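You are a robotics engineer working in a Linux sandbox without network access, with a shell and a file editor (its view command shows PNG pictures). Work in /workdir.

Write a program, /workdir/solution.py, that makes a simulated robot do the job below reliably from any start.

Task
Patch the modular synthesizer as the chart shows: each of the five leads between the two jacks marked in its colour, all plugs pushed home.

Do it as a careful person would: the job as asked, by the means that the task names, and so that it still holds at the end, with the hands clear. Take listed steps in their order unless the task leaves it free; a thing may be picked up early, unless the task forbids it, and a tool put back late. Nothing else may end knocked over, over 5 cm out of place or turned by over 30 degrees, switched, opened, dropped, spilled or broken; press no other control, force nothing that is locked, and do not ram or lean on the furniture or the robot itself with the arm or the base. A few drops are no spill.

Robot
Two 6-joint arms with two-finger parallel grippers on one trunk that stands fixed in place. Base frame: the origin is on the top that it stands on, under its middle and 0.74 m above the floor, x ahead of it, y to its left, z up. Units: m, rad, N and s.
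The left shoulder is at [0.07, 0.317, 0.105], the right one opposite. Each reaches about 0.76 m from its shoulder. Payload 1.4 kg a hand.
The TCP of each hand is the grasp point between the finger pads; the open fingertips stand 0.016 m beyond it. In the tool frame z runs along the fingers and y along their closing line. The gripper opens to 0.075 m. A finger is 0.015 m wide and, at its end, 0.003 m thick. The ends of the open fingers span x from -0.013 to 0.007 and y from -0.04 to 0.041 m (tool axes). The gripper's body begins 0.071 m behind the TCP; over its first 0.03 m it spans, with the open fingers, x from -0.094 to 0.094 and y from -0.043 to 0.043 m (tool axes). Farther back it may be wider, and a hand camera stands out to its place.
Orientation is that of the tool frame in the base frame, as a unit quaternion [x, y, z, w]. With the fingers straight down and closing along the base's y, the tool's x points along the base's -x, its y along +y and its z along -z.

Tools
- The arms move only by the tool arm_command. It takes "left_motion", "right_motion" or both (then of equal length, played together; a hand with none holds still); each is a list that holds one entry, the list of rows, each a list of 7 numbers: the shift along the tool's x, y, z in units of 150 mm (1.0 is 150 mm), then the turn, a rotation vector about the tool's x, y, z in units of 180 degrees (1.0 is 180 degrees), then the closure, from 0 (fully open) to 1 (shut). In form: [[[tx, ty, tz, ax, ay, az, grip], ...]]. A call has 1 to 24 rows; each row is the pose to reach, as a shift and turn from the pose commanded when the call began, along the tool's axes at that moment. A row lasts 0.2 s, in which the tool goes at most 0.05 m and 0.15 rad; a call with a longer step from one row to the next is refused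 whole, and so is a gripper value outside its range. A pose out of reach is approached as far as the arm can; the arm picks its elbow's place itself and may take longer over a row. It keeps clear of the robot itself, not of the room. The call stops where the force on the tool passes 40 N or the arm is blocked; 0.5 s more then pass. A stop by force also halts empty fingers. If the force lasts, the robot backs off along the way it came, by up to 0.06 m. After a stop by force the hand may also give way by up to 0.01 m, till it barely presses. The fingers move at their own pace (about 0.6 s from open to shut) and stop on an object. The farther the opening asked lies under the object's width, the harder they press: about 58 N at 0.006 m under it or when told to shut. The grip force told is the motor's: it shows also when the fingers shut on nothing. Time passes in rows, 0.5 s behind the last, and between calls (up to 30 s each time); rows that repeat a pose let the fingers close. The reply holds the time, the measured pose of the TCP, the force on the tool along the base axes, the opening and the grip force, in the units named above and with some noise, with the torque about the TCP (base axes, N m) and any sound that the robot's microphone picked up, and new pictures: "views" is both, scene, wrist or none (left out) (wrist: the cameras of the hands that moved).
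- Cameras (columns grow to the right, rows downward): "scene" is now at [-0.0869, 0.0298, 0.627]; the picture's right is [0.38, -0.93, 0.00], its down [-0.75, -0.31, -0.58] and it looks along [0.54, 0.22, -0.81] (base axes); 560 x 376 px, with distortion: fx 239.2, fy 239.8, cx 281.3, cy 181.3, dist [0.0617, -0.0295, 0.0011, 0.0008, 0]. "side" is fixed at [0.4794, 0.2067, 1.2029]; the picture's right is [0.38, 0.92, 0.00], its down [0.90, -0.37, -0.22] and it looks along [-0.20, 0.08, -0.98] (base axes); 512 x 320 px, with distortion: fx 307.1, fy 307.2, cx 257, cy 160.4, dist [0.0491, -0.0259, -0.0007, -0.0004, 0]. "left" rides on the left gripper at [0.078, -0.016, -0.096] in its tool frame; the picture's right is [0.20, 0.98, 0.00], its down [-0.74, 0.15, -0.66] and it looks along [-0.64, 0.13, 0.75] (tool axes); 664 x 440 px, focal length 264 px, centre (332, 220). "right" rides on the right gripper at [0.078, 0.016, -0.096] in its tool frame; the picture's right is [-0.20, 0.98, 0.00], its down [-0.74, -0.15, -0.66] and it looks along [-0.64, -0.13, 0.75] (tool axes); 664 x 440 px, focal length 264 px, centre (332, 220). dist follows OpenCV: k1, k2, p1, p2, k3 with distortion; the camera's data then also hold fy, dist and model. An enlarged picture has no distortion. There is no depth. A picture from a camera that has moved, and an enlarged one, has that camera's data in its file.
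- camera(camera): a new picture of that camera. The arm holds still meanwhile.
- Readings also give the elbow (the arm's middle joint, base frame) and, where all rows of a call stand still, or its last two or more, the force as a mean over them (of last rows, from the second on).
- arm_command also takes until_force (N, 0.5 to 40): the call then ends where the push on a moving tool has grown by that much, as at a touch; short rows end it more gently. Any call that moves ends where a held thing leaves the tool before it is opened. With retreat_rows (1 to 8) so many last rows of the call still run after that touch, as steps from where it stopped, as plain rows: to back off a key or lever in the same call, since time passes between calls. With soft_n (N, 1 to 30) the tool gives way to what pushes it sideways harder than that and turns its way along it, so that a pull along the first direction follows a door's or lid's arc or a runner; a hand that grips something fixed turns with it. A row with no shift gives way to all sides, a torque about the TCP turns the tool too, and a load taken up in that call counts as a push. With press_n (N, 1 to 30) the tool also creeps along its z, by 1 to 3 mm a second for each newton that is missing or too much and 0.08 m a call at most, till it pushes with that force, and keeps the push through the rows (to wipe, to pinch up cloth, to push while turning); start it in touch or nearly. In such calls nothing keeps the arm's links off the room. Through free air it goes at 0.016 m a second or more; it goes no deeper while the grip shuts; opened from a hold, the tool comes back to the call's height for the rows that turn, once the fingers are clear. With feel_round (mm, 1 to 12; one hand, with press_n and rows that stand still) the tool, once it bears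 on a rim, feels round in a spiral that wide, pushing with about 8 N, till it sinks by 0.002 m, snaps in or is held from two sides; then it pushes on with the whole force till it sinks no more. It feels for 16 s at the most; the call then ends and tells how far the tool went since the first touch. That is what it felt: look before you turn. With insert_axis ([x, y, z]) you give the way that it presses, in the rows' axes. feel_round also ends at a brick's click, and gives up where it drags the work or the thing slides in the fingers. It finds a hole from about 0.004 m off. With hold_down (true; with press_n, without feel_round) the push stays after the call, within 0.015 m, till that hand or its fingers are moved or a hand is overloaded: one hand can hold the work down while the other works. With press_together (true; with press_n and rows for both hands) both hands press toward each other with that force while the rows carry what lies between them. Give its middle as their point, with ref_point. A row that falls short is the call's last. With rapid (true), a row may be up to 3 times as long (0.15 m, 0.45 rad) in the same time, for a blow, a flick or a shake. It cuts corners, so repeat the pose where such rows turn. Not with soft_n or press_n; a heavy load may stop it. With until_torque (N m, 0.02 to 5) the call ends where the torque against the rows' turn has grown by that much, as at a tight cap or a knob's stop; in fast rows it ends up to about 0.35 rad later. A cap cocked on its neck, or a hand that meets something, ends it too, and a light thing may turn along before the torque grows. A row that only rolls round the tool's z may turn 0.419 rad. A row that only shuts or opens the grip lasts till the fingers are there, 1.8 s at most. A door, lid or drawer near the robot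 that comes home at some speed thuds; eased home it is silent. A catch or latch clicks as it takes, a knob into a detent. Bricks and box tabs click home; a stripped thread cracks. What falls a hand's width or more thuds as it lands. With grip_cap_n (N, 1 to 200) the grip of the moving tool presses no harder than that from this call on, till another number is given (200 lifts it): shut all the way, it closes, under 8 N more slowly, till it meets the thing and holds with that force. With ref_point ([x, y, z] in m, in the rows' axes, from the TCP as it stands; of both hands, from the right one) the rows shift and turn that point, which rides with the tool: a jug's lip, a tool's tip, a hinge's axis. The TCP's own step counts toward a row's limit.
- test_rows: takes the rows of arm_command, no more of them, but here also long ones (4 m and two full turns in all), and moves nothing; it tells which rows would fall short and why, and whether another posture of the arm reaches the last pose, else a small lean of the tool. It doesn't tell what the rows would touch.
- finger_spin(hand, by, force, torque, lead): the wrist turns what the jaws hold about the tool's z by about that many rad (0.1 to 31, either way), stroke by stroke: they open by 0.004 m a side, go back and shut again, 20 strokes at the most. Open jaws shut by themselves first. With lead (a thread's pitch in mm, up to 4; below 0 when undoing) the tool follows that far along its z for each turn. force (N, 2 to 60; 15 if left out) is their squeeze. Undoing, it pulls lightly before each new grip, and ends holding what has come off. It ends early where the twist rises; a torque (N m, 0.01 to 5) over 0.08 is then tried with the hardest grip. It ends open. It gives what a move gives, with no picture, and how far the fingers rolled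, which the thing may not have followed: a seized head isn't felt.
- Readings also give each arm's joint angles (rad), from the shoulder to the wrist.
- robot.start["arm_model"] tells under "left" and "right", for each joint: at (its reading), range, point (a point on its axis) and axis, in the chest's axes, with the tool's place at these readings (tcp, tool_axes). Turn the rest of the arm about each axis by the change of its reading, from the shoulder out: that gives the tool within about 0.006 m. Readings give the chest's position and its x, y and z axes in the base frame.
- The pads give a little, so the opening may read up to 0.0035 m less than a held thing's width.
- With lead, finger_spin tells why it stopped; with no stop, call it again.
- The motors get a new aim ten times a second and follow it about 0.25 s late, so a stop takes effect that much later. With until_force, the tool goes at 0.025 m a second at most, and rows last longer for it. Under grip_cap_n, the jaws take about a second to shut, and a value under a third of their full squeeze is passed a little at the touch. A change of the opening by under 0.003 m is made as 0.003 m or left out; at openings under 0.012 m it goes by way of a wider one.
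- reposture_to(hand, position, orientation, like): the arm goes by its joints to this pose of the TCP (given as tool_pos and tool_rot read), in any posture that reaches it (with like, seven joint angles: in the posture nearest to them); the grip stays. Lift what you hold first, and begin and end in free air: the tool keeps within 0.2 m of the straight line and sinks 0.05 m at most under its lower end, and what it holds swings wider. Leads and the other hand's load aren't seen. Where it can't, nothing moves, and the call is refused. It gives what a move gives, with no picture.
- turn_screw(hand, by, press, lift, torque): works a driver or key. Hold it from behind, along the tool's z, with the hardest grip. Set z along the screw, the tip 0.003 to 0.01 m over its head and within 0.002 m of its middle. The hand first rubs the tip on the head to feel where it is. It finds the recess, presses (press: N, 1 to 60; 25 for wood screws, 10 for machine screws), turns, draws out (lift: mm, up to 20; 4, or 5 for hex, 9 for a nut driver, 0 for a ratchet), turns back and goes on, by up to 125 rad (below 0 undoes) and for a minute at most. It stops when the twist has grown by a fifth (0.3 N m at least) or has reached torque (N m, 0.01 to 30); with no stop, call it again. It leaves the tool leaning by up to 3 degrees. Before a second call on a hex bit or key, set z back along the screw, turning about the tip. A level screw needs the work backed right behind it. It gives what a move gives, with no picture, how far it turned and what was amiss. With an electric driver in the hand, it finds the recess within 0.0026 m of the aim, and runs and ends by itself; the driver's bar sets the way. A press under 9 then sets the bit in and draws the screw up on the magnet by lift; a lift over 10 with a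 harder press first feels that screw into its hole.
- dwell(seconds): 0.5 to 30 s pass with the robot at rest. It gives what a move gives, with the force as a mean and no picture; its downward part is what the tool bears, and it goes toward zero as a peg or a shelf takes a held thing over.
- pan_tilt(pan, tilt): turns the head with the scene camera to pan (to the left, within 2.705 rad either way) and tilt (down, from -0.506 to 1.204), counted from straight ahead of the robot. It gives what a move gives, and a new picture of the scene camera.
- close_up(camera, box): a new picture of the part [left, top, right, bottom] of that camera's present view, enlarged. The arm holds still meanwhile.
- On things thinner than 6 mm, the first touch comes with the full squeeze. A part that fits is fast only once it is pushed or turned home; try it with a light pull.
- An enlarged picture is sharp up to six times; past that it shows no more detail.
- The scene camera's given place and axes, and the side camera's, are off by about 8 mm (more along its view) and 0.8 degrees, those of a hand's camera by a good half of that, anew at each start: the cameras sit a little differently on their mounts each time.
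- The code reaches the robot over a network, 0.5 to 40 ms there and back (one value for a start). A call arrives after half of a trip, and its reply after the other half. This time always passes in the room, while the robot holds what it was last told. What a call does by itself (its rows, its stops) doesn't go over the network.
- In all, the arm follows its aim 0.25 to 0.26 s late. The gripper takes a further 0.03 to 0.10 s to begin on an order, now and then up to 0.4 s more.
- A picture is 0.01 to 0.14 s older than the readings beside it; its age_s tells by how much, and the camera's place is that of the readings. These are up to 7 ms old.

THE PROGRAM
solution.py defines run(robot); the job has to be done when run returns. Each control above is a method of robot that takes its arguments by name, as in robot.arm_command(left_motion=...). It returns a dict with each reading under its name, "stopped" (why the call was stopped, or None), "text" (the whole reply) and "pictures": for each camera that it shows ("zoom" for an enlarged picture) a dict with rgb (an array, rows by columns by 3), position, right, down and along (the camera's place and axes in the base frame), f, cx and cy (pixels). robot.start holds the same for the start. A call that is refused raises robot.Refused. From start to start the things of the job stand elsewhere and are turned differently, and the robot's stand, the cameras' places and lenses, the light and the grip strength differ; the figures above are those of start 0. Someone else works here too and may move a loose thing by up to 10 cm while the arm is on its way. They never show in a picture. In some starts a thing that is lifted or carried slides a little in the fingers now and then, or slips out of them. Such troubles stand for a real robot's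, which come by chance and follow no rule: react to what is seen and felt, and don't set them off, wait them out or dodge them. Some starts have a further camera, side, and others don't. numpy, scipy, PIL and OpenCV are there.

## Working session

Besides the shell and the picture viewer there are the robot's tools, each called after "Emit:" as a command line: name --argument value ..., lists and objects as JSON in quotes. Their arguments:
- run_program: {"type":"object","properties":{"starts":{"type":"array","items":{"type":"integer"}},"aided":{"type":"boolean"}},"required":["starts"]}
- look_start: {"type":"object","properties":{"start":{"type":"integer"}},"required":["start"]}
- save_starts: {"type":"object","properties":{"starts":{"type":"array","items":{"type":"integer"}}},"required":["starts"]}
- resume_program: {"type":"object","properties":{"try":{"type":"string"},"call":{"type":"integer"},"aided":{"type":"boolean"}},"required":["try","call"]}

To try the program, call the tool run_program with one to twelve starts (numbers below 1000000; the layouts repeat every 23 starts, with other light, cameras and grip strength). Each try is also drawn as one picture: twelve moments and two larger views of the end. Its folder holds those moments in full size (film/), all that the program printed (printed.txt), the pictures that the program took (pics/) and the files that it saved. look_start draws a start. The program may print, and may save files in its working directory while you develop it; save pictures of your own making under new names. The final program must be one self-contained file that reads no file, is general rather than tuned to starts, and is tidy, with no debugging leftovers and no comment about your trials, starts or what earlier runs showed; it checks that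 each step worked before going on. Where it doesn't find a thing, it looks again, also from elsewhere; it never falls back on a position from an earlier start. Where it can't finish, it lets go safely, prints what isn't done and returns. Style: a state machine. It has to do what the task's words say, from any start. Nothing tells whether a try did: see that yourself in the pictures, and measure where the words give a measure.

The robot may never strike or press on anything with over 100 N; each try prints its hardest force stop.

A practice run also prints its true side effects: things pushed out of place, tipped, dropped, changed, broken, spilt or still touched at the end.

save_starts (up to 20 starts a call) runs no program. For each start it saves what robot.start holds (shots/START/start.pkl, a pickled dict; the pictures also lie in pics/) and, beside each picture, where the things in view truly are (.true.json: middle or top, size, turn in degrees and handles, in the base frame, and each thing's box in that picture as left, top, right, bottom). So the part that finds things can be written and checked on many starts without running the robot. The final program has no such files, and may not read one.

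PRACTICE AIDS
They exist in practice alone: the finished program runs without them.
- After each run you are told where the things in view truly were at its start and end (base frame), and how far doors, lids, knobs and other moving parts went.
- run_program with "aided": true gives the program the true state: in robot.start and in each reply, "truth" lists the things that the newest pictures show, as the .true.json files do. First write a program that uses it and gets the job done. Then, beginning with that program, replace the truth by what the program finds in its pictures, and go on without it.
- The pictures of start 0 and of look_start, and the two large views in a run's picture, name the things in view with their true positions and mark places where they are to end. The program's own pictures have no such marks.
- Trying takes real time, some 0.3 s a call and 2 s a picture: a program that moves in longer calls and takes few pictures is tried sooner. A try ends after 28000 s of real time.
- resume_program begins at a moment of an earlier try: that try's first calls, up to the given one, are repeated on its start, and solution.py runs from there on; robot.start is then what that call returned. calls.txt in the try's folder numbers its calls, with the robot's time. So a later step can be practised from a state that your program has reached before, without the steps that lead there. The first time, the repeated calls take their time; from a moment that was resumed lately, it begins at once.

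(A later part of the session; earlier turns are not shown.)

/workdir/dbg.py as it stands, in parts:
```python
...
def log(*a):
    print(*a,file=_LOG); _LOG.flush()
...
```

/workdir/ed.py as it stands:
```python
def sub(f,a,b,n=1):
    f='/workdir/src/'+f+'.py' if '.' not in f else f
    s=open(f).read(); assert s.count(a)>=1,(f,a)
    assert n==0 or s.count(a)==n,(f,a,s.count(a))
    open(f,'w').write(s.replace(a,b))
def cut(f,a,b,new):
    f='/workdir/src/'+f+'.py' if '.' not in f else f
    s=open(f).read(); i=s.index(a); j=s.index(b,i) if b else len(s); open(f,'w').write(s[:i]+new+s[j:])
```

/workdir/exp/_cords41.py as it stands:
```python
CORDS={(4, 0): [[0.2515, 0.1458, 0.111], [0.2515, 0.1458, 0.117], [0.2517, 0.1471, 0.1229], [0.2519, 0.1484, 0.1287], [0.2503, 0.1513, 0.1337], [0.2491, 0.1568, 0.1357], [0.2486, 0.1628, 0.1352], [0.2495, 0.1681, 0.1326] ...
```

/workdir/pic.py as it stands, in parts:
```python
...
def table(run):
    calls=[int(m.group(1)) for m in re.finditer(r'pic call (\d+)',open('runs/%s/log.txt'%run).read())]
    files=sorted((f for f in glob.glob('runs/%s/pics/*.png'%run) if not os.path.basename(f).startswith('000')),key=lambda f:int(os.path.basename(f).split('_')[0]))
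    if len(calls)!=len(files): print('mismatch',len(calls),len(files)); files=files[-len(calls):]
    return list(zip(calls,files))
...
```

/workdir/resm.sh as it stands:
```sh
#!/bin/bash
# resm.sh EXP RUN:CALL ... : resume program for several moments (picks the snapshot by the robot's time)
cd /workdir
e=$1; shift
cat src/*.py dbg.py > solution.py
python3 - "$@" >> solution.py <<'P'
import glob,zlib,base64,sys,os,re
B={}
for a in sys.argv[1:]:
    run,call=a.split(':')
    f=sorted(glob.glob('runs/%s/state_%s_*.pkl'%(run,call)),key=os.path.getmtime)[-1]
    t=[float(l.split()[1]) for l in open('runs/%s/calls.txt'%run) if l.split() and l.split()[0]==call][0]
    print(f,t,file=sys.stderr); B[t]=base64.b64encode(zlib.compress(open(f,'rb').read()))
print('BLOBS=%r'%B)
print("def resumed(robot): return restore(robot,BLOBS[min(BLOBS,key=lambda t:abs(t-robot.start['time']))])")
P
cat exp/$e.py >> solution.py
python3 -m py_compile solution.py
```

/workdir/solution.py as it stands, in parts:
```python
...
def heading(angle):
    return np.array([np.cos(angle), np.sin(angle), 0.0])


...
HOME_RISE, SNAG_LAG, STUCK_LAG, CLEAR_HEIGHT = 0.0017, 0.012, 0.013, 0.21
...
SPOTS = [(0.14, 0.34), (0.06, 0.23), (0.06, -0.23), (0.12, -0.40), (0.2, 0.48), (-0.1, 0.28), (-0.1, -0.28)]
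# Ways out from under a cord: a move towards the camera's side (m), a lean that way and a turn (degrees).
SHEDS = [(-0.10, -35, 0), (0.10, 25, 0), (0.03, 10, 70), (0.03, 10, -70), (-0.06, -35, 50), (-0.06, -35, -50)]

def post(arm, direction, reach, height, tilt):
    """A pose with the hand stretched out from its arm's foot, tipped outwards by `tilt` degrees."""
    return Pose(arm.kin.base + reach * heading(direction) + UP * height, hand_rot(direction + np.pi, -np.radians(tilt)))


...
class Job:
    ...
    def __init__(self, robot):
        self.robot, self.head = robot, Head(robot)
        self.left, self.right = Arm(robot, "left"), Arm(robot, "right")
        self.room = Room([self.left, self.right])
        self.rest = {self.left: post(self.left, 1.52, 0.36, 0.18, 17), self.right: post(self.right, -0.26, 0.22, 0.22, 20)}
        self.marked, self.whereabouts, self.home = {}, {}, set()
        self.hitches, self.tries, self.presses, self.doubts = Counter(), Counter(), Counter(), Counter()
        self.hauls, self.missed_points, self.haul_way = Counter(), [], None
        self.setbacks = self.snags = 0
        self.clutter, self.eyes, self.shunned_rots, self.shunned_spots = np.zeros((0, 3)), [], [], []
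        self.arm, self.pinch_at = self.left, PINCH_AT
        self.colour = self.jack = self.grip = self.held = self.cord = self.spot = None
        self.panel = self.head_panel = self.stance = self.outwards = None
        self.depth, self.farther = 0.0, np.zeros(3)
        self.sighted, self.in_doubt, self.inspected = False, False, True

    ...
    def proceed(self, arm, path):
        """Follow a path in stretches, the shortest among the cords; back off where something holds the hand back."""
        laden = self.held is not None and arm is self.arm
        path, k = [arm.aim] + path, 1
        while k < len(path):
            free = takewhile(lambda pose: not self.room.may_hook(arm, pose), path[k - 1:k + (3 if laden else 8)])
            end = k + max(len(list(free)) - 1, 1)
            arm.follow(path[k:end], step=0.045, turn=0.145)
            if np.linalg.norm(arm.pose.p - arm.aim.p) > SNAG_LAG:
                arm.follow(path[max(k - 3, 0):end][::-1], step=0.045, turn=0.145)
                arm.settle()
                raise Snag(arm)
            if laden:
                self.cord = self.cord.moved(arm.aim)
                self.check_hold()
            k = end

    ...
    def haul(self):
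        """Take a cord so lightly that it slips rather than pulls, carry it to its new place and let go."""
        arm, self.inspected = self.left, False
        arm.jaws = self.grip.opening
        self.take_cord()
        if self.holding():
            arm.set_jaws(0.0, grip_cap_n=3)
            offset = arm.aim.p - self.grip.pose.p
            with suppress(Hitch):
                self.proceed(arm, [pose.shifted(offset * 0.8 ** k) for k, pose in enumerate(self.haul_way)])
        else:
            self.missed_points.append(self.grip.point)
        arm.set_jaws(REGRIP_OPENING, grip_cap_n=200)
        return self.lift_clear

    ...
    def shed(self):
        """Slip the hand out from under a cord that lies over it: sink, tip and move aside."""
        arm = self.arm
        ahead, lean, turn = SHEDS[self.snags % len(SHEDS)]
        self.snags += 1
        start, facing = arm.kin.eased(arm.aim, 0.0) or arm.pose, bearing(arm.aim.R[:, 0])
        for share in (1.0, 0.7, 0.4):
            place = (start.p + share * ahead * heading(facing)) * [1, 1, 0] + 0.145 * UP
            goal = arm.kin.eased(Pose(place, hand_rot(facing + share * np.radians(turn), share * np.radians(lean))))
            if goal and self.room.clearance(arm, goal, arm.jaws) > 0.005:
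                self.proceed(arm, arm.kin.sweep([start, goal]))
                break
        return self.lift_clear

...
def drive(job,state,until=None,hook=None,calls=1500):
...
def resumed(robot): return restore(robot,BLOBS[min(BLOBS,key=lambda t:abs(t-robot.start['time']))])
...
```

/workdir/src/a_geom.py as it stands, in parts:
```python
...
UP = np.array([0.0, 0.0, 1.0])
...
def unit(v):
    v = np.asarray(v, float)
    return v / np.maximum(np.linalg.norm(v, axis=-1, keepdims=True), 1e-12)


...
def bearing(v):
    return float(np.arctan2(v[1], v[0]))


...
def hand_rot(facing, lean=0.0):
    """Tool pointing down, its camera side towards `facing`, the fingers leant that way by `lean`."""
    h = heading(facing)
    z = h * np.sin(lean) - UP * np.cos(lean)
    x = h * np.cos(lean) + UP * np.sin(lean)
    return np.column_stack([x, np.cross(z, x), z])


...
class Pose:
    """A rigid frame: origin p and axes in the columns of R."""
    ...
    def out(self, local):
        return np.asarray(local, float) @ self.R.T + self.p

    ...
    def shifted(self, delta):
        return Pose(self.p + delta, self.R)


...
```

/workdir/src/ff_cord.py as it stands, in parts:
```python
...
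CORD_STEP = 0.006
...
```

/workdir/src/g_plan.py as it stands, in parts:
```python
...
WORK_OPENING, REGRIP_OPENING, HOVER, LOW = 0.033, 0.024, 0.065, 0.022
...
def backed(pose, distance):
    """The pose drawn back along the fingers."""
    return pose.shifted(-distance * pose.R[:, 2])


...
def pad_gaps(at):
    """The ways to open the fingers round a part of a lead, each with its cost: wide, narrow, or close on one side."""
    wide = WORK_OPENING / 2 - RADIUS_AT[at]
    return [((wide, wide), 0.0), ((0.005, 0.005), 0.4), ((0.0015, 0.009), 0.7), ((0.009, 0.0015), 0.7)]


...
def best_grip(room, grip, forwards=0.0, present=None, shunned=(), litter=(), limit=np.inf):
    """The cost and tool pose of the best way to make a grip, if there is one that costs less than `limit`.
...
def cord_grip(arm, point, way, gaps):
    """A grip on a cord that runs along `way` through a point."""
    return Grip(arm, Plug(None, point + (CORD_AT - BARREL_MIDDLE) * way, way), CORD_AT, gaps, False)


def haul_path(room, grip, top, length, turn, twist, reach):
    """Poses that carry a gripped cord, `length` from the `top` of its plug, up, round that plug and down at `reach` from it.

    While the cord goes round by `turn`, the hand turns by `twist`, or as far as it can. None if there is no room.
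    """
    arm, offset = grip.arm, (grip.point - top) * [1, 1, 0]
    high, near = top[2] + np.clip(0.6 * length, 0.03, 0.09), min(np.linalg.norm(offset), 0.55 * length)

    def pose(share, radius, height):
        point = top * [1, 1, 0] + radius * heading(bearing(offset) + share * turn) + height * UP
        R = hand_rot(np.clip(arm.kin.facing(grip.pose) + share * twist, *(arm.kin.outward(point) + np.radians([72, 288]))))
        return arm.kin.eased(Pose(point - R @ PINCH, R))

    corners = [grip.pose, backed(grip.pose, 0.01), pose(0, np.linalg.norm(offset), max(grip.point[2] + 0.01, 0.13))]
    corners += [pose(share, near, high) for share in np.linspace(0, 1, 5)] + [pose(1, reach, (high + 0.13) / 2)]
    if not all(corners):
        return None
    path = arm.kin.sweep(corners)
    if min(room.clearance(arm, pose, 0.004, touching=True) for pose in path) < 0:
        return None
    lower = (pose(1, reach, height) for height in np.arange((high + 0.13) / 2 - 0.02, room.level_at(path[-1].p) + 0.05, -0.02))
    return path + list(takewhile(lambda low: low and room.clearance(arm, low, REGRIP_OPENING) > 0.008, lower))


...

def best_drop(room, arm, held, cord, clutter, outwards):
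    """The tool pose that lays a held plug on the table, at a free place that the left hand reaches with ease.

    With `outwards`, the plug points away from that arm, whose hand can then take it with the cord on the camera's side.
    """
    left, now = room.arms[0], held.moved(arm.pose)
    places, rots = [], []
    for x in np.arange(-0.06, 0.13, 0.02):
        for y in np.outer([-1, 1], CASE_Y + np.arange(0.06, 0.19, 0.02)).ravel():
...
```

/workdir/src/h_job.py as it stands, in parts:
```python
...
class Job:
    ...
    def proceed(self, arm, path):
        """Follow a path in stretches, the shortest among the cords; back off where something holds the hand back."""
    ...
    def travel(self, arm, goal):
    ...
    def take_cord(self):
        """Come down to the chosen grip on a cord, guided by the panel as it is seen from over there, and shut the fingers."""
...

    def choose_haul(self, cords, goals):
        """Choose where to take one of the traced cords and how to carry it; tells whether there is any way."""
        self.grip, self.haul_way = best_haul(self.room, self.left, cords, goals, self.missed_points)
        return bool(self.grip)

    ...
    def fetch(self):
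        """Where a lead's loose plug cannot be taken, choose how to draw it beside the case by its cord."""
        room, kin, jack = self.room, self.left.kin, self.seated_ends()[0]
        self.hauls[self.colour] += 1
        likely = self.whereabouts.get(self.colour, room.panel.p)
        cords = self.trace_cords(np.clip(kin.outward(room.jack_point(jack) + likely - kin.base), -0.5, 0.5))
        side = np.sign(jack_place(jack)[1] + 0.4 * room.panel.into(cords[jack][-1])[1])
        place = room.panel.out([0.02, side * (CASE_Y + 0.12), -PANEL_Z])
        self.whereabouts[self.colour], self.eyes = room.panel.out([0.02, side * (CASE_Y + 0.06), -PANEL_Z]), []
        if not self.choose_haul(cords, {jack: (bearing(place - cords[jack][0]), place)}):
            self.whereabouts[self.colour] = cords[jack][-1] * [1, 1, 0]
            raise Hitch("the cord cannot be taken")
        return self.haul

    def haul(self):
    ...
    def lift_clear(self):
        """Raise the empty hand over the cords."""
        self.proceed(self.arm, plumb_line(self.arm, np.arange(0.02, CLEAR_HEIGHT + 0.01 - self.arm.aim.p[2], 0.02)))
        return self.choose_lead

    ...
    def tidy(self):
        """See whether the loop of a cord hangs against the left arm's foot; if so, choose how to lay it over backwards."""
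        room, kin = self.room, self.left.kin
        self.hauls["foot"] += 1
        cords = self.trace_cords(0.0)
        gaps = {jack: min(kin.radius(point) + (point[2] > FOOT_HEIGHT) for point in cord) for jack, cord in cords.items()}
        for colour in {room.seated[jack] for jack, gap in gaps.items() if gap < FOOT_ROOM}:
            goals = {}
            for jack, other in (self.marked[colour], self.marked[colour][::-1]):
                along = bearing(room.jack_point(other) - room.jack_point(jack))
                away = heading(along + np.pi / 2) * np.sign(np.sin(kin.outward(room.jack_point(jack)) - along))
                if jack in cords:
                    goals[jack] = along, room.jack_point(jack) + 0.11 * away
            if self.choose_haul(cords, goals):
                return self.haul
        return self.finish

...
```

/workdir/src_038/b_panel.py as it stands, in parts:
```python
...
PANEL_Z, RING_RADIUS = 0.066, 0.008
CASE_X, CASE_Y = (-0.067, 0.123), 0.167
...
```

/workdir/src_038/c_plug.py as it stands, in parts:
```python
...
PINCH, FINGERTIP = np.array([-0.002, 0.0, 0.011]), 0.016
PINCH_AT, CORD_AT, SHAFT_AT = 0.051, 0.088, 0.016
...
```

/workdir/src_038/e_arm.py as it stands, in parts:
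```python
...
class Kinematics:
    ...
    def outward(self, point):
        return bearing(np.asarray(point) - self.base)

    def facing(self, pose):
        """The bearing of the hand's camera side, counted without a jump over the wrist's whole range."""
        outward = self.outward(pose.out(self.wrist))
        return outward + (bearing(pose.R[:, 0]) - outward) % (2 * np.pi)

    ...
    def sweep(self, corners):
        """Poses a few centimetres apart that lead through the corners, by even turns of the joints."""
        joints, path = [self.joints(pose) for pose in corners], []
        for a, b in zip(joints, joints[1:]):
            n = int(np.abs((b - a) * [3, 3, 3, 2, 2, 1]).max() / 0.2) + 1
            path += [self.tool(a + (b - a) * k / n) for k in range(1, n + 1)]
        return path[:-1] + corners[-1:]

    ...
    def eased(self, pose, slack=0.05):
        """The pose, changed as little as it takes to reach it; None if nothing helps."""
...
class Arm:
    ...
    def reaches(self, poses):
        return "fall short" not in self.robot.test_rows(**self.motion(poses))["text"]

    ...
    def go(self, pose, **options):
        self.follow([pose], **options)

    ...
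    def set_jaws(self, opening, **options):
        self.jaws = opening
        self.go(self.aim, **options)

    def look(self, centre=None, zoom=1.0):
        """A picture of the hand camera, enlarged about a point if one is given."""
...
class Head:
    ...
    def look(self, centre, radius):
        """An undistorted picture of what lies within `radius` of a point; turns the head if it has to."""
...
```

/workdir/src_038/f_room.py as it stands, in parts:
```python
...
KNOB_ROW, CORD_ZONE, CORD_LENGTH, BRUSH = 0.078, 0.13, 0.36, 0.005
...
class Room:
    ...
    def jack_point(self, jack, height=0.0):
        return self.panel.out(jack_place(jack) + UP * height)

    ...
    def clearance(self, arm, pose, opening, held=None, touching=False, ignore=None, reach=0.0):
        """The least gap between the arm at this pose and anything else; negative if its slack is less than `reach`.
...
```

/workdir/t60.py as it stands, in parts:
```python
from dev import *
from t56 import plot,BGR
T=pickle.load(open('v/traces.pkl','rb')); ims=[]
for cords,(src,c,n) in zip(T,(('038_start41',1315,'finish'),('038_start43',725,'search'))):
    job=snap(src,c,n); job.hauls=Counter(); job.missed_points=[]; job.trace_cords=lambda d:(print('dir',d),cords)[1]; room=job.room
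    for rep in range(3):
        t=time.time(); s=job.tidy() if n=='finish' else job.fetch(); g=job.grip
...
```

View /workdir/v/a.png

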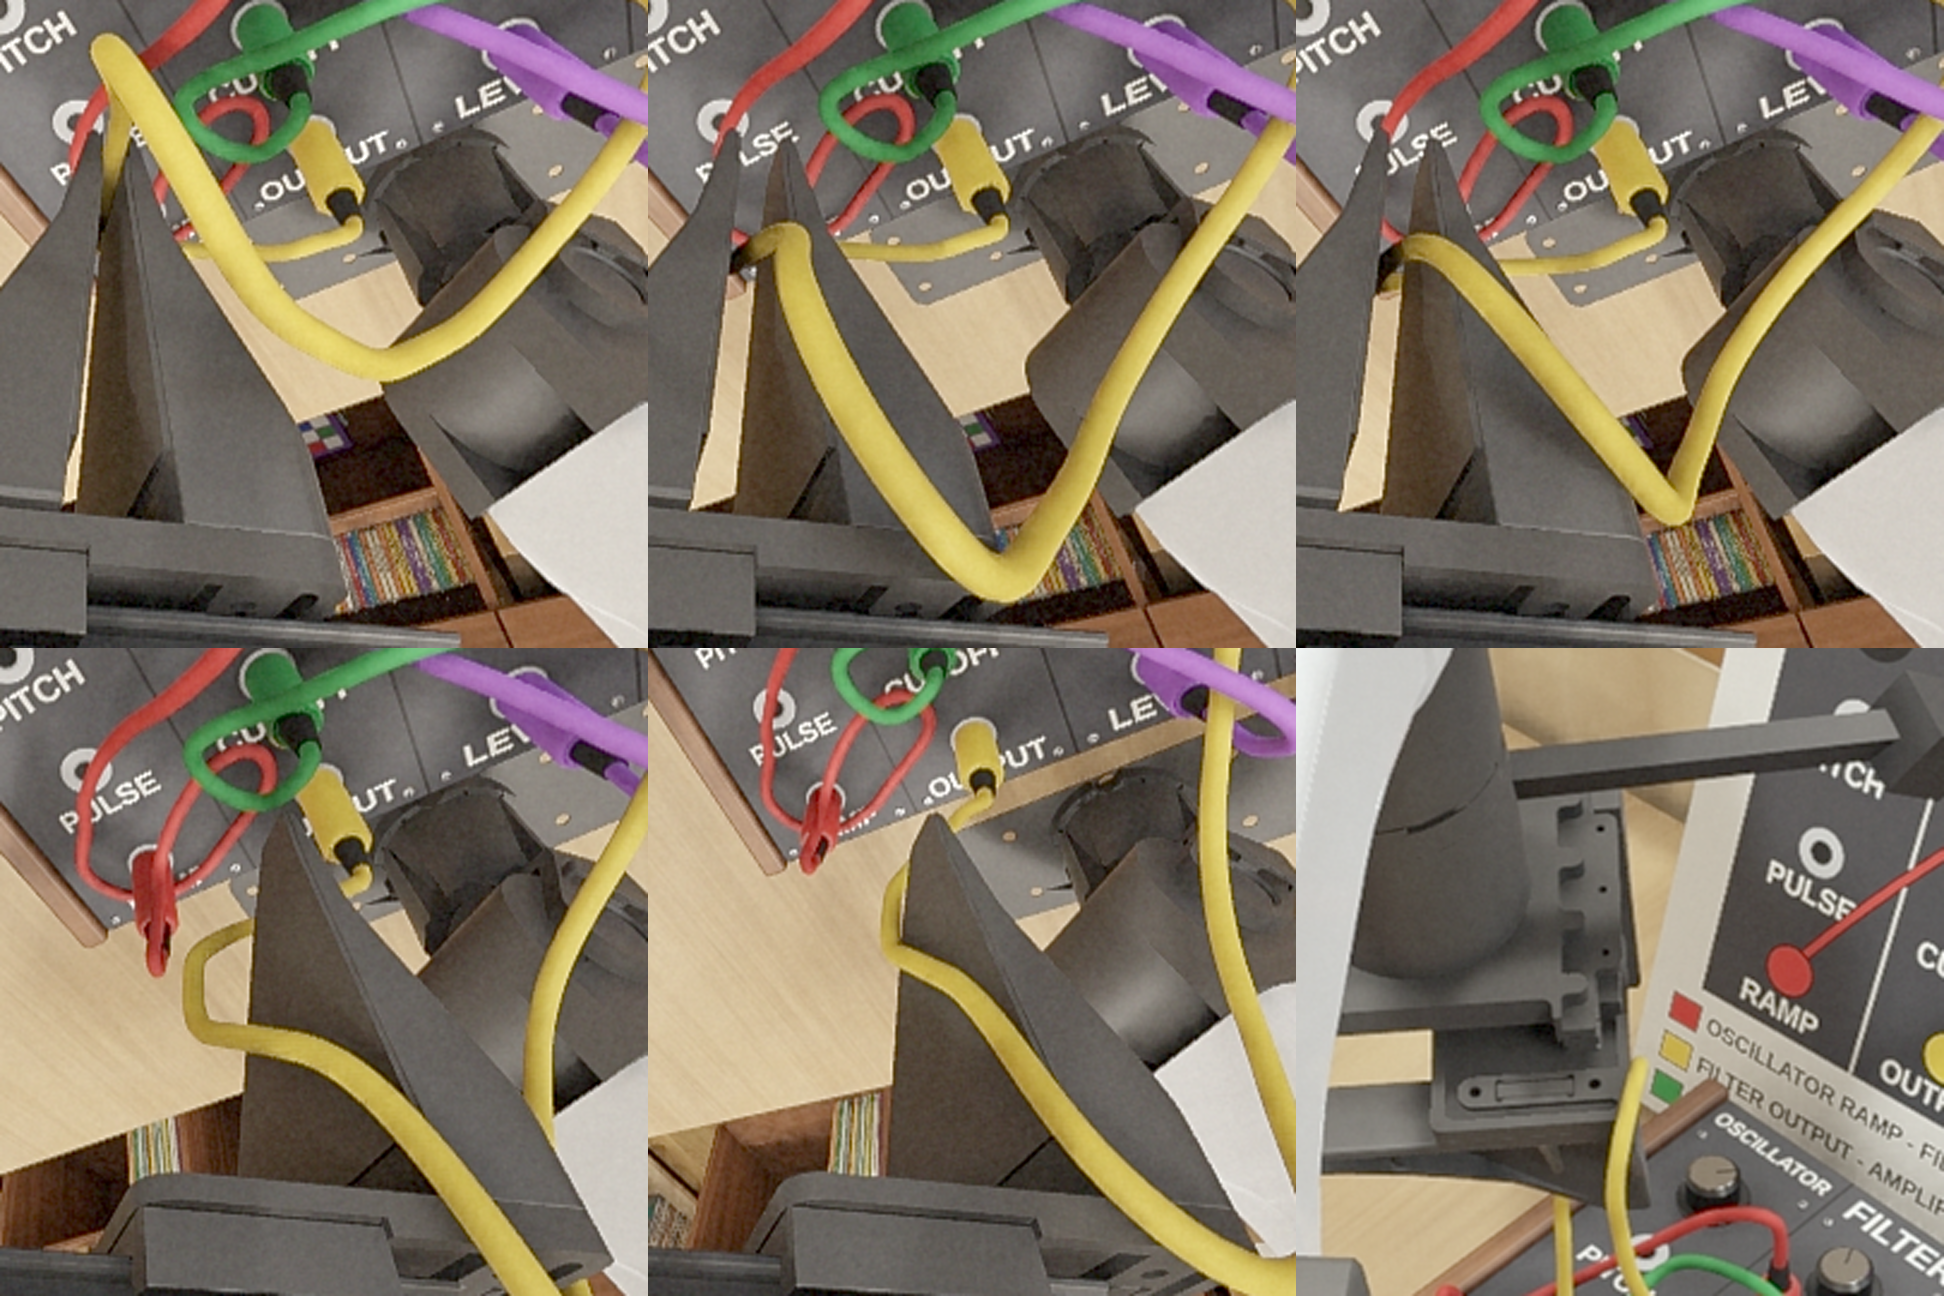

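```bash
cd /workdir && cat > e1.py <<'E'
exec(open('ed.py').read())
cut('g_plan','def haul_path(','def best_drop(','''def haul_path(room, grip, top, length, place, loose):
    """Poses that carry a gripped cord, `length` from the `top` of its plug, high over to a place or as near as it reaches.

    The hand does not turn, which would wind the cord round a finger. With a `loose` end, it comes down till that
    lies on the table. None if there is no room.
    """
    arm, goal = grip.arm, top + unit(place - top) * min(0.8 * length, np.linalg.norm(place - top))

    def pose(point, height):
        R = hand_rot(np.clip(arm.kin.facing(grip.pose), *(arm.kin.outward(point) + np.radians([72, 288]))))
        return arm.kin.eased(Pose(point * [1, 1, 0] + height * UP - R @ PINCH, R))

    corners = [grip.pose, backed(grip.pose, 0.01), pose(grip.point, max(grip.point[2] + 0.01, 0.13))]
    for point in np.linspace(grip.point, goal, 4)[1:-1]:
        corners.append(pose(point, top[2] + np.sqrt(np.clip((0.8 * length) ** 2 - np.sum((point - top)[:2] ** 2), 0.0009, 0.0081))))
    corners.append(pose(goal, goal[2]))
    path = all(corners) and arm.kin.sweep(corners)
    if not path or min(room.clearance(arm, stage, 0.004, touching=True) for stage in path) < 0:
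        return None
    lower = (pose(goal, height) for height in np.arange(goal[2] - 0.02, max(0.7 * (CORD_LENGTH - length), 0.03), -0.02) if loose)
    return path + list(takewhile(lambda low: low and room.clearance(arm, low, REGRIP_OPENING) > 0.008, lower))


def best_haul(room, arm, cords, places, loose, shunned):
    """The best grip on a traced cord, far from its plug and off the `shunned` points, and the path on which to carry it.

    `places` tells for each jack whose cord may be taken where that is to go.
    """
    points, options = np.concatenate([np.linspace(cord[:-1], cord[1:], 6).reshape(-1, 3) for cord in cords.values()]), []
    for jack, (gaps, narrow) in product(places, pad_gaps(CORD_AT)[:2]):
        for k in range(7, len(cords[jack]) - 2, 2):
            tried = sum(np.linalg.norm(cords[jack][k] - point) < 0.025 for point in shunned)
            options.append((8 * (CORD_LENGTH - k * CORD_STEP) + narrow + 0.8 * tried, jack, k, gaps))
    best = (np.inf, None, None)
    for cost, jack, k, gaps in sorted(options):
        if cost >= best[0]:
            break
        cord = cords[jack]
        grip = cord_grip(arm, cord[k], unit(cord[k + 2] - cord[k - 2]), gaps)
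        own = np.linalg.norm(points[:, None] - cord[k - 5:k + 6], axis=2).min(axis=1) < 0.006
        effort, grip.pose = best_grip(room, grip, litter=points[~own & (points[:, 2] > cord[k, 2] - 0.015)], limit=best[0] - cost)
        path = grip.pose and haul_path(room, grip, cord[0], k * CORD_STEP, places[jack], loose)
        best = (cost + effort, grip, path) if path else best
    return best[1:]


''')
sub('h_job','''    def choose_haul(self, cords, goals):''','''    def choose_haul(self, cords, places, loose):''')
sub('h_job','cords, goals, self.missed_points)','cords, places, loose, self.missed_points)')
sub('h_job','''        place = room.panel.out([0.02, side * (CASE_Y + 0.12), -PANEL_Z])
''','')
sub('h_job','''{jack: (bearing(place - cords[jack][0]), place)}):''','''{jack: room.panel.out([0.02, side * (CASE_Y + 0.12), 0.08])}, True):''')
cut('h_job','''            goals = {}
''','''                return self.haul
        return self.finish''','''            first, second = (room.jack_point(jack) for jack in self.marked[colour])
            across = unit(np.cross(second - first, UP))
            away = 0.12 * across * np.sign(across @ (first - kin.base)) + 0.12 * UP
            places = {jack: room.jack_point(jack) + away for jack in self.marked[colour] if jack in cords}
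            if self.choose_haul(cords, places, False):
''')
E
python3 e1.py; python3 t60.py | grep -v "^dir" | head -50
cat exp/_cords41.py - > exp/haul2.py <<'E'
def run(robot):
    job,state=resumed(robot); L=job.left; _LIMIT[0]=10**5
    job.trace_cords=lambda d:{k:np.array(v) for k,v in CORDS.items()}
    def pics():
        L.look(); job.head.look(job.room.jack_point((1,2),0.06),0.15)
    job.tidy(); L.jaws=job.grip.opening
    job.room.may_hook=lambda a,p:False
    job.take_cord(); L.set_jaws(0.0,grip_cap_n=3); pics()
    off=L.aim.p-job.grip.pose.p; path=[p.shifted(off*0.8**k) for k,p in enumerate(job.haul_way)]
    n=len(path)//3+1
    for k in range(0,len(path),n):
        job.proceed(L,path[k:k+n]); pics()
    del job.room.may_hook
    L.set_jaws(0.024,grip_cap_n=200); pics()
    try: job.lift_clear()
    except Hitch: log('SNAG')
    pics()
    try: job.travel(L,job.rest[L])
    except Hitch: log('SNAG')
    pics()
E
./resm.sh haul2 038_start41:1315
cat > t61.py <<'E'
import cv2,numpy as np,glob,sys,os
os.chdir('runs/%s/pics'%sys.argv[1]); skip=int(sys.argv[2])
Z=sorted(glob.glob('*_zoom.png')); L=sorted(glob.glob('*_left.png'))
g=lambda f,s:cv2.resize((255*(cv2.imread(f)/255.)**0.7).astype(np.uint8),s)
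P=[('%04d_left.png'%(int(z[:4])-1),z) for z in Z if '%04d_left.png'%(int(z[:4])-1) in L][skip:]
ims=[np.vstack([g(a,(440,292)),g(b,(440,292))]) for a,b in P]
while len(ims)%4: ims.append(0*ims[0])
cv2.imwrite('/workdir/v/a.png',np.vstack([np.hstack(ims[k:k+4]) for k in range(0,len(ims),4)]))
E
```

```text
haul 3.6s [0.1395 0.3724 0.0701] [-0.8917 -0.3582 -0.2767] (0.0143, 0.0143) [ 0.2006 -0.2316 -0.9519] -163.8927211566217 True
    [0.138 0.374 0.076] [ 0.2  -0.23 -0.95] 196
    [0.138 0.374 0.084] [ 0.16 -0.2  -0.97] 195
    [0.138 0.374 0.093] [ 0.12 -0.16 -0.98] 195
    [0.138 0.374 0.102] [ 0.09 -0.12 -0.99] 195
    [0.139 0.373 0.111] [ 0.07 -0.07 -1.  ] 195
    [0.139 0.373 0.121] [ 0.05 -0.02 -1.  ] 195
    [0.14  0.373 0.13 ] [ 0.04  0.03 -1.  ] 196
    [0.152 0.375 0.147] [ 0.12  0.08 -0.99] 195
    [0.163 0.376 0.165] [ 0.19  0.12 -0.97] 195
    [0.172 0.375 0.185] [ 0.27  0.15 -0.95] 195
    [0.182 0.375 0.183] [ 0.24  0.13 -0.96] 195
    [0.192 0.375 0.181] [ 0.22  0.11 -0.97] 195
    [0.201 0.374 0.178] [ 0.19  0.09 -0.98] 195
    [0.209 0.375 0.173] [ 0.15  0.07 -0.99] 195
    [0.216 0.375 0.167] [ 0.12  0.05 -0.99] 196
    [0.223 0.375 0.161] [ 0.08  0.04 -1.  ] 196
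    [0.23  0.374 0.154] [ 0.05  0.02 -1.  ] 196
haul 4.2s [0.1576 0.2977 0.105 ] [-0.6512  0.1653 -0.7407] (0.0143, 0.0143) [-0.0527 -0.1288 -0.9903] 157.75489978949201 True
haul 5.1s [0.1914 0.2826 0.1337] [-0.8303  0.4569 -0.3191] (0.005, 0.005) [ 0.4643 -0.2555 -0.848 ] 151.174650945971 True
haul 0.8s [0.1374 0.3912 0.0856] [-0.0856  0.2629 -0.961 ] (0.0143, 0.0143) [-0.1034  0.2555 -0.9613] -67.96016902712782 True
    [0.138 0.39  0.091] [-0.1   0.26 -0.96] 292
    [0.137 0.389 0.097] [-0.09  0.22 -0.97] 291
    [0.137 0.389 0.103] [-0.08  0.18 -0.98] 291
    [0.137 0.389 0.11 ] [-0.06  0.14 -0.99] 291
    [0.137 0.389 0.116] [-0.03  0.11 -0.99] 291
    [0.137 0.39  0.123] [-0.01  0.08 -1.  ] 292
    [0.138 0.392 0.13 ] [ 0.02  0.05 -1.  ] 292
    [0.146 0.397 0.143] [ 0.06  0.11 -0.99] 292
    [0.153 0.401 0.158] [ 0.09  0.17 -0.98] 292
    [0.161 0.403 0.173] [ 0.13  0.22 -0.97] 292
    [0.168 0.407 0.17 ] [ 0.12  0.19 -0.97] 292
    [0.175 0.41  0.167] [ 0.11  0.16 -0.98] 292
    [0.182 0.412 0.163] [ 0.09  0.13 -0.99] 292
    [0.19  0.416 0.153] [ 0.06  0.08 -0.99] 292
    [0.197 0.419 0.143] [ 0.03  0.04 -1.  ] 292
    [0.204 0.421 0.132] [ 0.  0. -1.] 292
haul 0.7s [0.1585 0.3746 0.1068] [-0.8131  0.483  -0.3249] (0.0143, 0.0143) [ 0.  0. -1.] 149.28872476613967 True
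haul 0.7s [0.1876 0.3552 0.1143] [-0.709   0.6368 -0.3031] (0.0143, 0.0143) [ 0.  0. -1.] 138.0729318639921 True
runs/038_start41/state_1315_finish.pkl 1340.4
```

Emit:
resume_program --try "038_start41" --call 1315 --aided true

```text
start 41: the program ran to its end; ended at 1380 s after 46 calls; force stops 0; side effects: none; picture: runs/043_start41/film.png
truly, at the start (base frame, m): red patch lead middle [0.323, 0.813, 0.003]; red patch plug middle [0.295, 0.691, 0.007], turned 160.0 degrees; red patch plug middle [0.258, 0.706, 0.007], turned 160.0 degrees; yellow patch lead middle [0.28, -0.253, 0.003]; yellow patch plug middle [0.265, -0.129, 0.007], turned -1.0 degrees; yellow patch plug middle [0.305, -0.131, 0.007], turned 74.0 degrees; green patch lead middle [0.417, 0.816, 0.003]; green patch plug middle [0.395, 0.693, 0.007], turned 163.0 degrees; green patch plug middle [0.358, 0.706, 0.007], turned 163.0 degrees; blue patch lead middle [0.324, -0.151, 0.003]; blue patch plug middle [0.332, -0.027, 0.007], turned -23.0 degrees; blue patch plug middle [0.365, -0.049, 0.007], turned -34.0 degrees; purple patch lead middle [0.444, -0.219, 0.003]; purple patch plug middle [0.417, -0.097, 0.007], turned 5.0 degrees; purple patch plug middle [0.457, -0.095, 0.007], turned 5.0 degrees; maple block middle [0.66, 0.01, 0.135], turned 90.0 degrees
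truly, at the end (base frame, m): red patch lead middle [0.203, 0.38, 0.09]; red patch plug middle [0.259, 0.335, 0.074], turned 90.0 degrees; red patch plug middle [0.173, 0.401, 0.074], turned -117.0 degrees; yellow patch lead middle [0.169, 0.353, 0.121]; yellow patch plug middle [0.212, 0.275, 0.074], turned -81.0 degrees; yellow patch plug middle [0.171, 0.339, 0.074], turned 119.0 degrees; green patch lead middle [0.238, 0.265, 0.108]; green patch plug middle [0.215, 0.337, 0.074], turned 64.0 degrees; green patch plug middle [0.251, 0.149, 0.074], turned 21.0 degrees; blue patch lead middle [0.256, 0.131, 0.158]; blue patch plug middle [0.253, 0.211, 0.074], turned -91.0 degrees; blue patch plug middle [0.207, 0.151, 0.074], turned 113.0 degrees; purple patch lead middle [0.207, 0.277, 0.112]; purple patch plug middle [0.168, 0.277, 0.074], turned -129.0 degrees; purple patch plug middle [0.165, 0.215, 0.074], turned -83.0 degrees; modular synthesizer middle [0.238, 0.274, 0.04], turned -92.0 degrees
```

```bash
cd /workdir; tail -32 runs/043_start41/log.txt | grep -v "pic call" | cut -c1-150 | tail -22; python3 t61.py 043_start41 0
```

```text
    l T t1363.1 p [0.18  0.369 0.188] z [ 0.19  0.1  -0.98] f-163 err [-6.2 -4.7 -3.5] F [-1.   1.1 -3.1] o 0.004 5.8
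    l T t1364.8 p [0.217 0.37  0.165] z [ 0.01  0.   -1.  ] f-163 err [-10.5  -3.9  -0. ] F [-3.  -0.6 -1.1] o 0.004 6.4
    l  t1365.8 p [0.224 0.373 0.163] z [ 0.03  0.01 -1.  ] f-163 err [-3.3 -0.9 -1.7] F [-0.7  0.3 -1. ] o 0.024 0.1
    l T t1366.6 p [0.226 0.374 0.184] z [ 0.14  0.06 -0.99] f-163 err [-1.3  0.6 -1. ] F [-1.7 -1.9 -2.7] o 0.024 0.0
    l T t1367.4 p [0.227 0.372 0.205] z [ 0.24  0.1  -0.97] f-163 err [-0.4 -1.  -0.3] F [-0.2 -1.3 -2. ] o 0.024 0.1
      route 20 gap 0.100 top 0.27
    l T t1368.4 p [0.229 0.375 0.225] z [ 0.33  0.13 -0.94] f-163 err [-0.1  0.4 -1.1] F [ 2.  -1.1  1.8] o 0.024 0.1
    l T t1369.2 p [0.229 0.374 0.246] z [ 0.42  0.17 -0.89] f-164 err [-0.7  0.1 -1.1] F [ 1.   0.  -1.6] o 0.024 0.1
    l T t1369.9 p [0.226 0.374 0.269] z [ 0.5   0.21 -0.84] f-164 err [-0.7 -0.  -1.3] F [-0.2 -1.8 -3.6] o 0.024 0.0
    l T t1370.6 p [0.23  0.386 0.268] z [ 0.47  0.23 -0.85] f-160 err [-1.3 -2.4 -0.9] F [-0.5 -0.8  0. ] o 0.024 0.1
    l T t1371.4 p [0.234 0.404 0.266] z [ 0.44  0.26 -0.86] f-156 err [-1.  -1.7 -1.6] F [-0.5 -0.7 -3.6] o 0.024 0.1
    l T t1372.1 p [0.235 0.422 0.265] z [ 0.42  0.27 -0.87] f-152 err [-1.7 -0.5 -0.3] F [-0.2 -2.1 -2.8] o 0.024 0.0
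    l T t1372.8 p [0.235 0.439 0.261] z [ 0.38  0.29 -0.88] f-147 err [-1.7 -1.1 -1.2] F [-0.7 -1.6 -3. ] o 0.024 0.1
    l T t1373.6 p [0.234 0.458 0.258] z [ 0.35  0.31 -0.88] f-143 err [-1.1 -1.  -1.3] F [ 0.8 -0.8 -2.3] o 0.024 0.2
    l T t1374.3 p [0.232 0.477 0.254] z [ 0.32  0.33 -0.89] f-139 err [-0.5 -1.2 -1.6] F [-0.3 -2.2 -3.9] o 0.024 0.1
    l T t1375.1 p [0.228 0.496 0.252] z [ 0.29  0.34 -0.89] f-134 err [ 0.1 -1.2  0.6] F [2.3 2.1 3.6] o 0.024 0.1
    l T t1375.8 p [0.22  0.516 0.247] z [ 0.26  0.34 -0.9 ] f-130 err [-1.4 -0.5  0.4] F [-1.7 -3.6 -4. ] o 0.024 0.1
    l T t1376.6 p [0.212 0.534 0.242] z [ 0.23  0.34 -0.91] f-126 err [-0.3 -0.8  0.7] F [-0.9 -1.3 -3.3] o 0.024 0.2
    l T t1377.3 p [0.201 0.552 0.236] z [ 0.2   0.34 -0.92] f-122 err [-1.1 -1.4  1. ] F [-0.5 -0.9 -2.9] o 0.024 0.1
    l T t1378.0 p [0.19  0.571 0.23 ] z [ 0.17  0.35 -0.92] f-118 err [ 0.1 -1.3  1.2] F [ 0.  -1.2  0.2] o 0.024 0.0
    l T t1378.8 p [0.175 0.586 0.222] z [ 0.14  0.34 -0.93] f-114 err [-0.3 -3.5  0.1] F [-1.9 -4.4 -4.9] o 0.024 0.0
    l T t1380.3 p [0.079 0.657 0.179] z [ 0.01  0.29 -0.96] f-93 err [ 0.3 -2.5 -0.7] F [-0.5 -0.8  0.9] o 0.024 0.0
```

View /workdir/v/a.png

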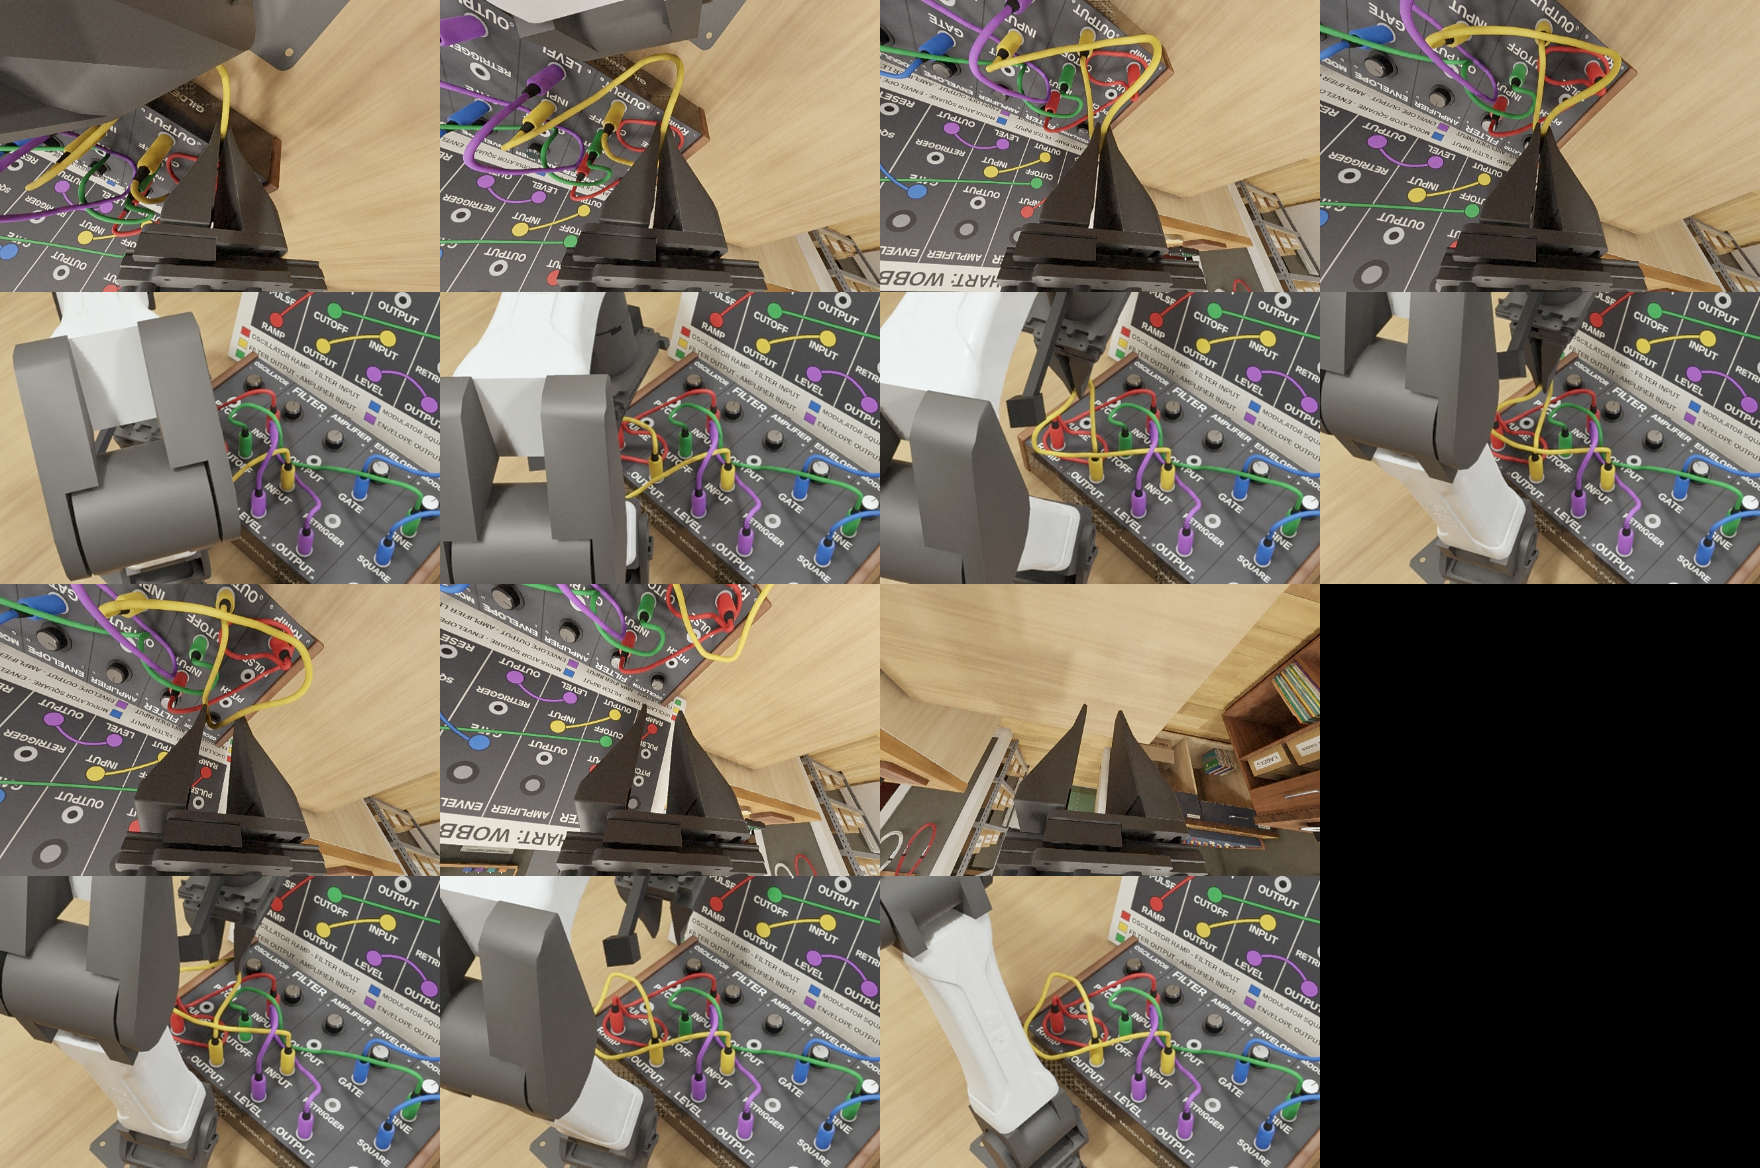

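```bash
cd /workdir && cat > e1.py <<'E'
exec(open('ed.py').read())
sub('g_plan','''    arm, goal = grip.arm, top + unit(place - top) * min(0.8 * length, np.linalg.norm(place - top))
''','''    arm, reach = grip.arm, 0.85 * length - 0.018
    goal = top + unit(place - top) * min(reach, np.linalg.norm(place - top))
''')
sub('g_plan','np.clip((0.8 * length) ** 2 -','np.clip(reach ** 2 -')
sub('g_plan','for k in range(7, len','for k in range(9, len')
cut('h_job','# Ways out from under a cord','''

def post(''','''# Ways out of a cord: a move towards the camera's side and one with the cord's pull (m), a lean and a turn (degrees).
SHEDS = [(-0.10, 0, -35, 0), (0, 0.07, 0, 0), (0.10, 0, 25, 0), (0.03, 0, 10, 70), (0.03, 0, 10, -70), (0, 0.04, 0, 0),
         (-0.06, 0, -35, 50), (-0.06, 0, -35, -50)]
''')
sub('h_job','''            if np.linalg.norm(arm.pose.p - arm.aim.p) > SNAG_LAG:
''','''            if np.linalg.norm(arm.pose.p - arm.aim.p) > SNAG_LAG:
                self.pull = unit((arm.pose.p - arm.aim.p) * [1, 1, 0])
''')
sub('h_job','''self.colour = self.jack = self.grip = self.held = self.cord = self.spot = None''','''self.colour = self.jack = self.grip = self.held = self.cord = self.spot = self.pull = None''')
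sub('h_job','''"""Slip the hand out from under a cord that lies over it: sink, tip and move aside."""''','''"""Slip the hand out of a cord that lies over it or round a finger: sink, tip and move aside."""''')
sub('h_job','ahead, lean, turn = SHEDS','ahead, along, lean, turn = SHEDS')
sub('h_job','(start.p + share * ahead * heading(facing))','(start.p + share * (ahead * heading(facing) + along * self.pull))')
sub('h_job','''        arm, self.inspected = self.left, False
''','''        arm, self.inspected, self.snags = self.left, False, 0
''')
E
python3 e1.py
python3 - <<'E'
s=open('/workdir/runs/042_start41/solution.py').read()
old=s[s.index('def haul_path('):s.index('def best_drop(')].replace('haul_path','old_path').replace('best_haul','old_haul')
open('/workdir/exp/haul3.py','w').write(open('/workdir/exp/_cords41.py').read()+old+'''
def run(robot):
    job,state=resumed(robot); L=job.left; _LIMIT[0]=10**5; room=job.room; kin=L.kin
    cords={k:np.array(v) for k,v in CORDS.items()}
    goals={}
    for jack, other in (job.marked['yellow'], job.marked['yellow'][::-1]):
        along = bearing(room.jack_point(other) - room.jack_point(jack))
        away = heading(along + np.pi / 2) * np.sign(np.sin(kin.outward(room.jack_point(jack)) - along))
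        goals[jack] = along, room.jack_point(jack) + 0.11 * away
    job.grip,job.haul_way=old_haul(room,L,cords,goals,[]); L.jaws=job.grip.opening
    job.room.may_hook=lambda a,p:False
    job.take_cord(); L.set_jaws(0.0,grip_cap_n=3)
    off=L.aim.p-job.grip.pose.p; path=[p.shifted(off*0.8**k) for k,p in enumerate(job.haul_way)]
    job.proceed(L,path); job.snags=0
    del job.room.may_hook
    L.set_jaws(0.024,grip_cap_n=200); job.inspected=False
    def pics(j,n):
        if n in('shed','lift_clear'): L.look(); job.head.look(job.room.jack_point((1,2),0.06),0.15)
    drive(job,job.lift_clear,hook=pics,until=lambda j,n:n=='inspect' and j.inspected or j.snags>7,calls=150)
''')
E
./resm.sh haul3 038_start41:1315
```

```text
runs/038_start41/state_1315_finish.pkl 1340.4
```

Emit:
resume_program --try "038_start41" --call 1315 --aided true

```text
start 41: the program ran to its end; ended at 1426 s after 104 calls; force stops 0; side effects: ms yellow lead is still touched; ms purple lead is still touched; picture: runs/044_start41/film.png
truly, at the start (base frame, m): red patch lead middle [0.323, 0.813, 0.003]; red patch plug middle [0.295, 0.691, 0.007], turned 160.0 degrees; red patch plug middle [0.258, 0.706, 0.007], turned 160.0 degrees; yellow patch lead middle [0.28, -0.253, 0.003]; yellow patch plug middle [0.265, -0.129, 0.007], turned -1.0 degrees; yellow patch plug middle [0.305, -0.131, 0.007], turned 74.0 degrees; green patch lead middle [0.417, 0.816, 0.003]; green patch plug middle [0.395, 0.693, 0.007], turned 163.0 degrees; green patch plug middle [0.358, 0.706, 0.007], turned 163.0 degrees; blue patch lead middle [0.324, -0.151, 0.003]; blue patch plug middle [0.332, -0.027, 0.007], turned -23.0 degrees; blue patch plug middle [0.365, -0.049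, 0.007], turned -34.0 degrees; purple patch lead middle [0.444, -0.219, 0.003]; purple patch plug middle [0.417, -0.097, 0.007], turned 5.0 degrees; purple patch plug middle [0.457, -0.095, 0.007], turned 5.0 degrees; maple block middle [0.66, 0.01, 0.135], turned 90.0 degrees
truly, at the end (base frame, m): red patch lead middle [0.203, 0.38, 0.09]; red patch plug middle [0.259, 0.335, 0.074], turned 90.0 degrees; red patch plug middle [0.173, 0.401, 0.074], turned -117.0 degrees; yellow patch lead middle [0.188, 0.287, 0.168]; yellow patch plug middle [0.212, 0.276, 0.074], turned -80.0 degrees; yellow patch plug middle [0.171, 0.339, 0.074], turned 118.0 degrees; green patch lead middle [0.237, 0.265, 0.109]; green patch plug middle [0.215, 0.337, 0.074], turned 64.0 degrees; green patch plug middle [0.251, 0.149, 0.074], turned 21.0 degrees; blue patch lead middle [0.256, 0.131, 0.158]; blue patch plug middle [0.253, 0.211, 0.074], turned -91.0 degrees; blue patch plug middle [0.207, 0.151, 0.074], turned 113.0 degrees; purple patch lead middle [0.205, 0.278, 0.111]; purple patch plug middle [0.168, 0.277, 0.074], turned -129.0 degrees; purple patch plug middle [0.165, 0.215, 0.074], turned -82.0 degrees; modular synthesizer middle [0.238, 0.274, 0.04], turned -92.0 degrees
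seated 10 home 10 hitches 5
```

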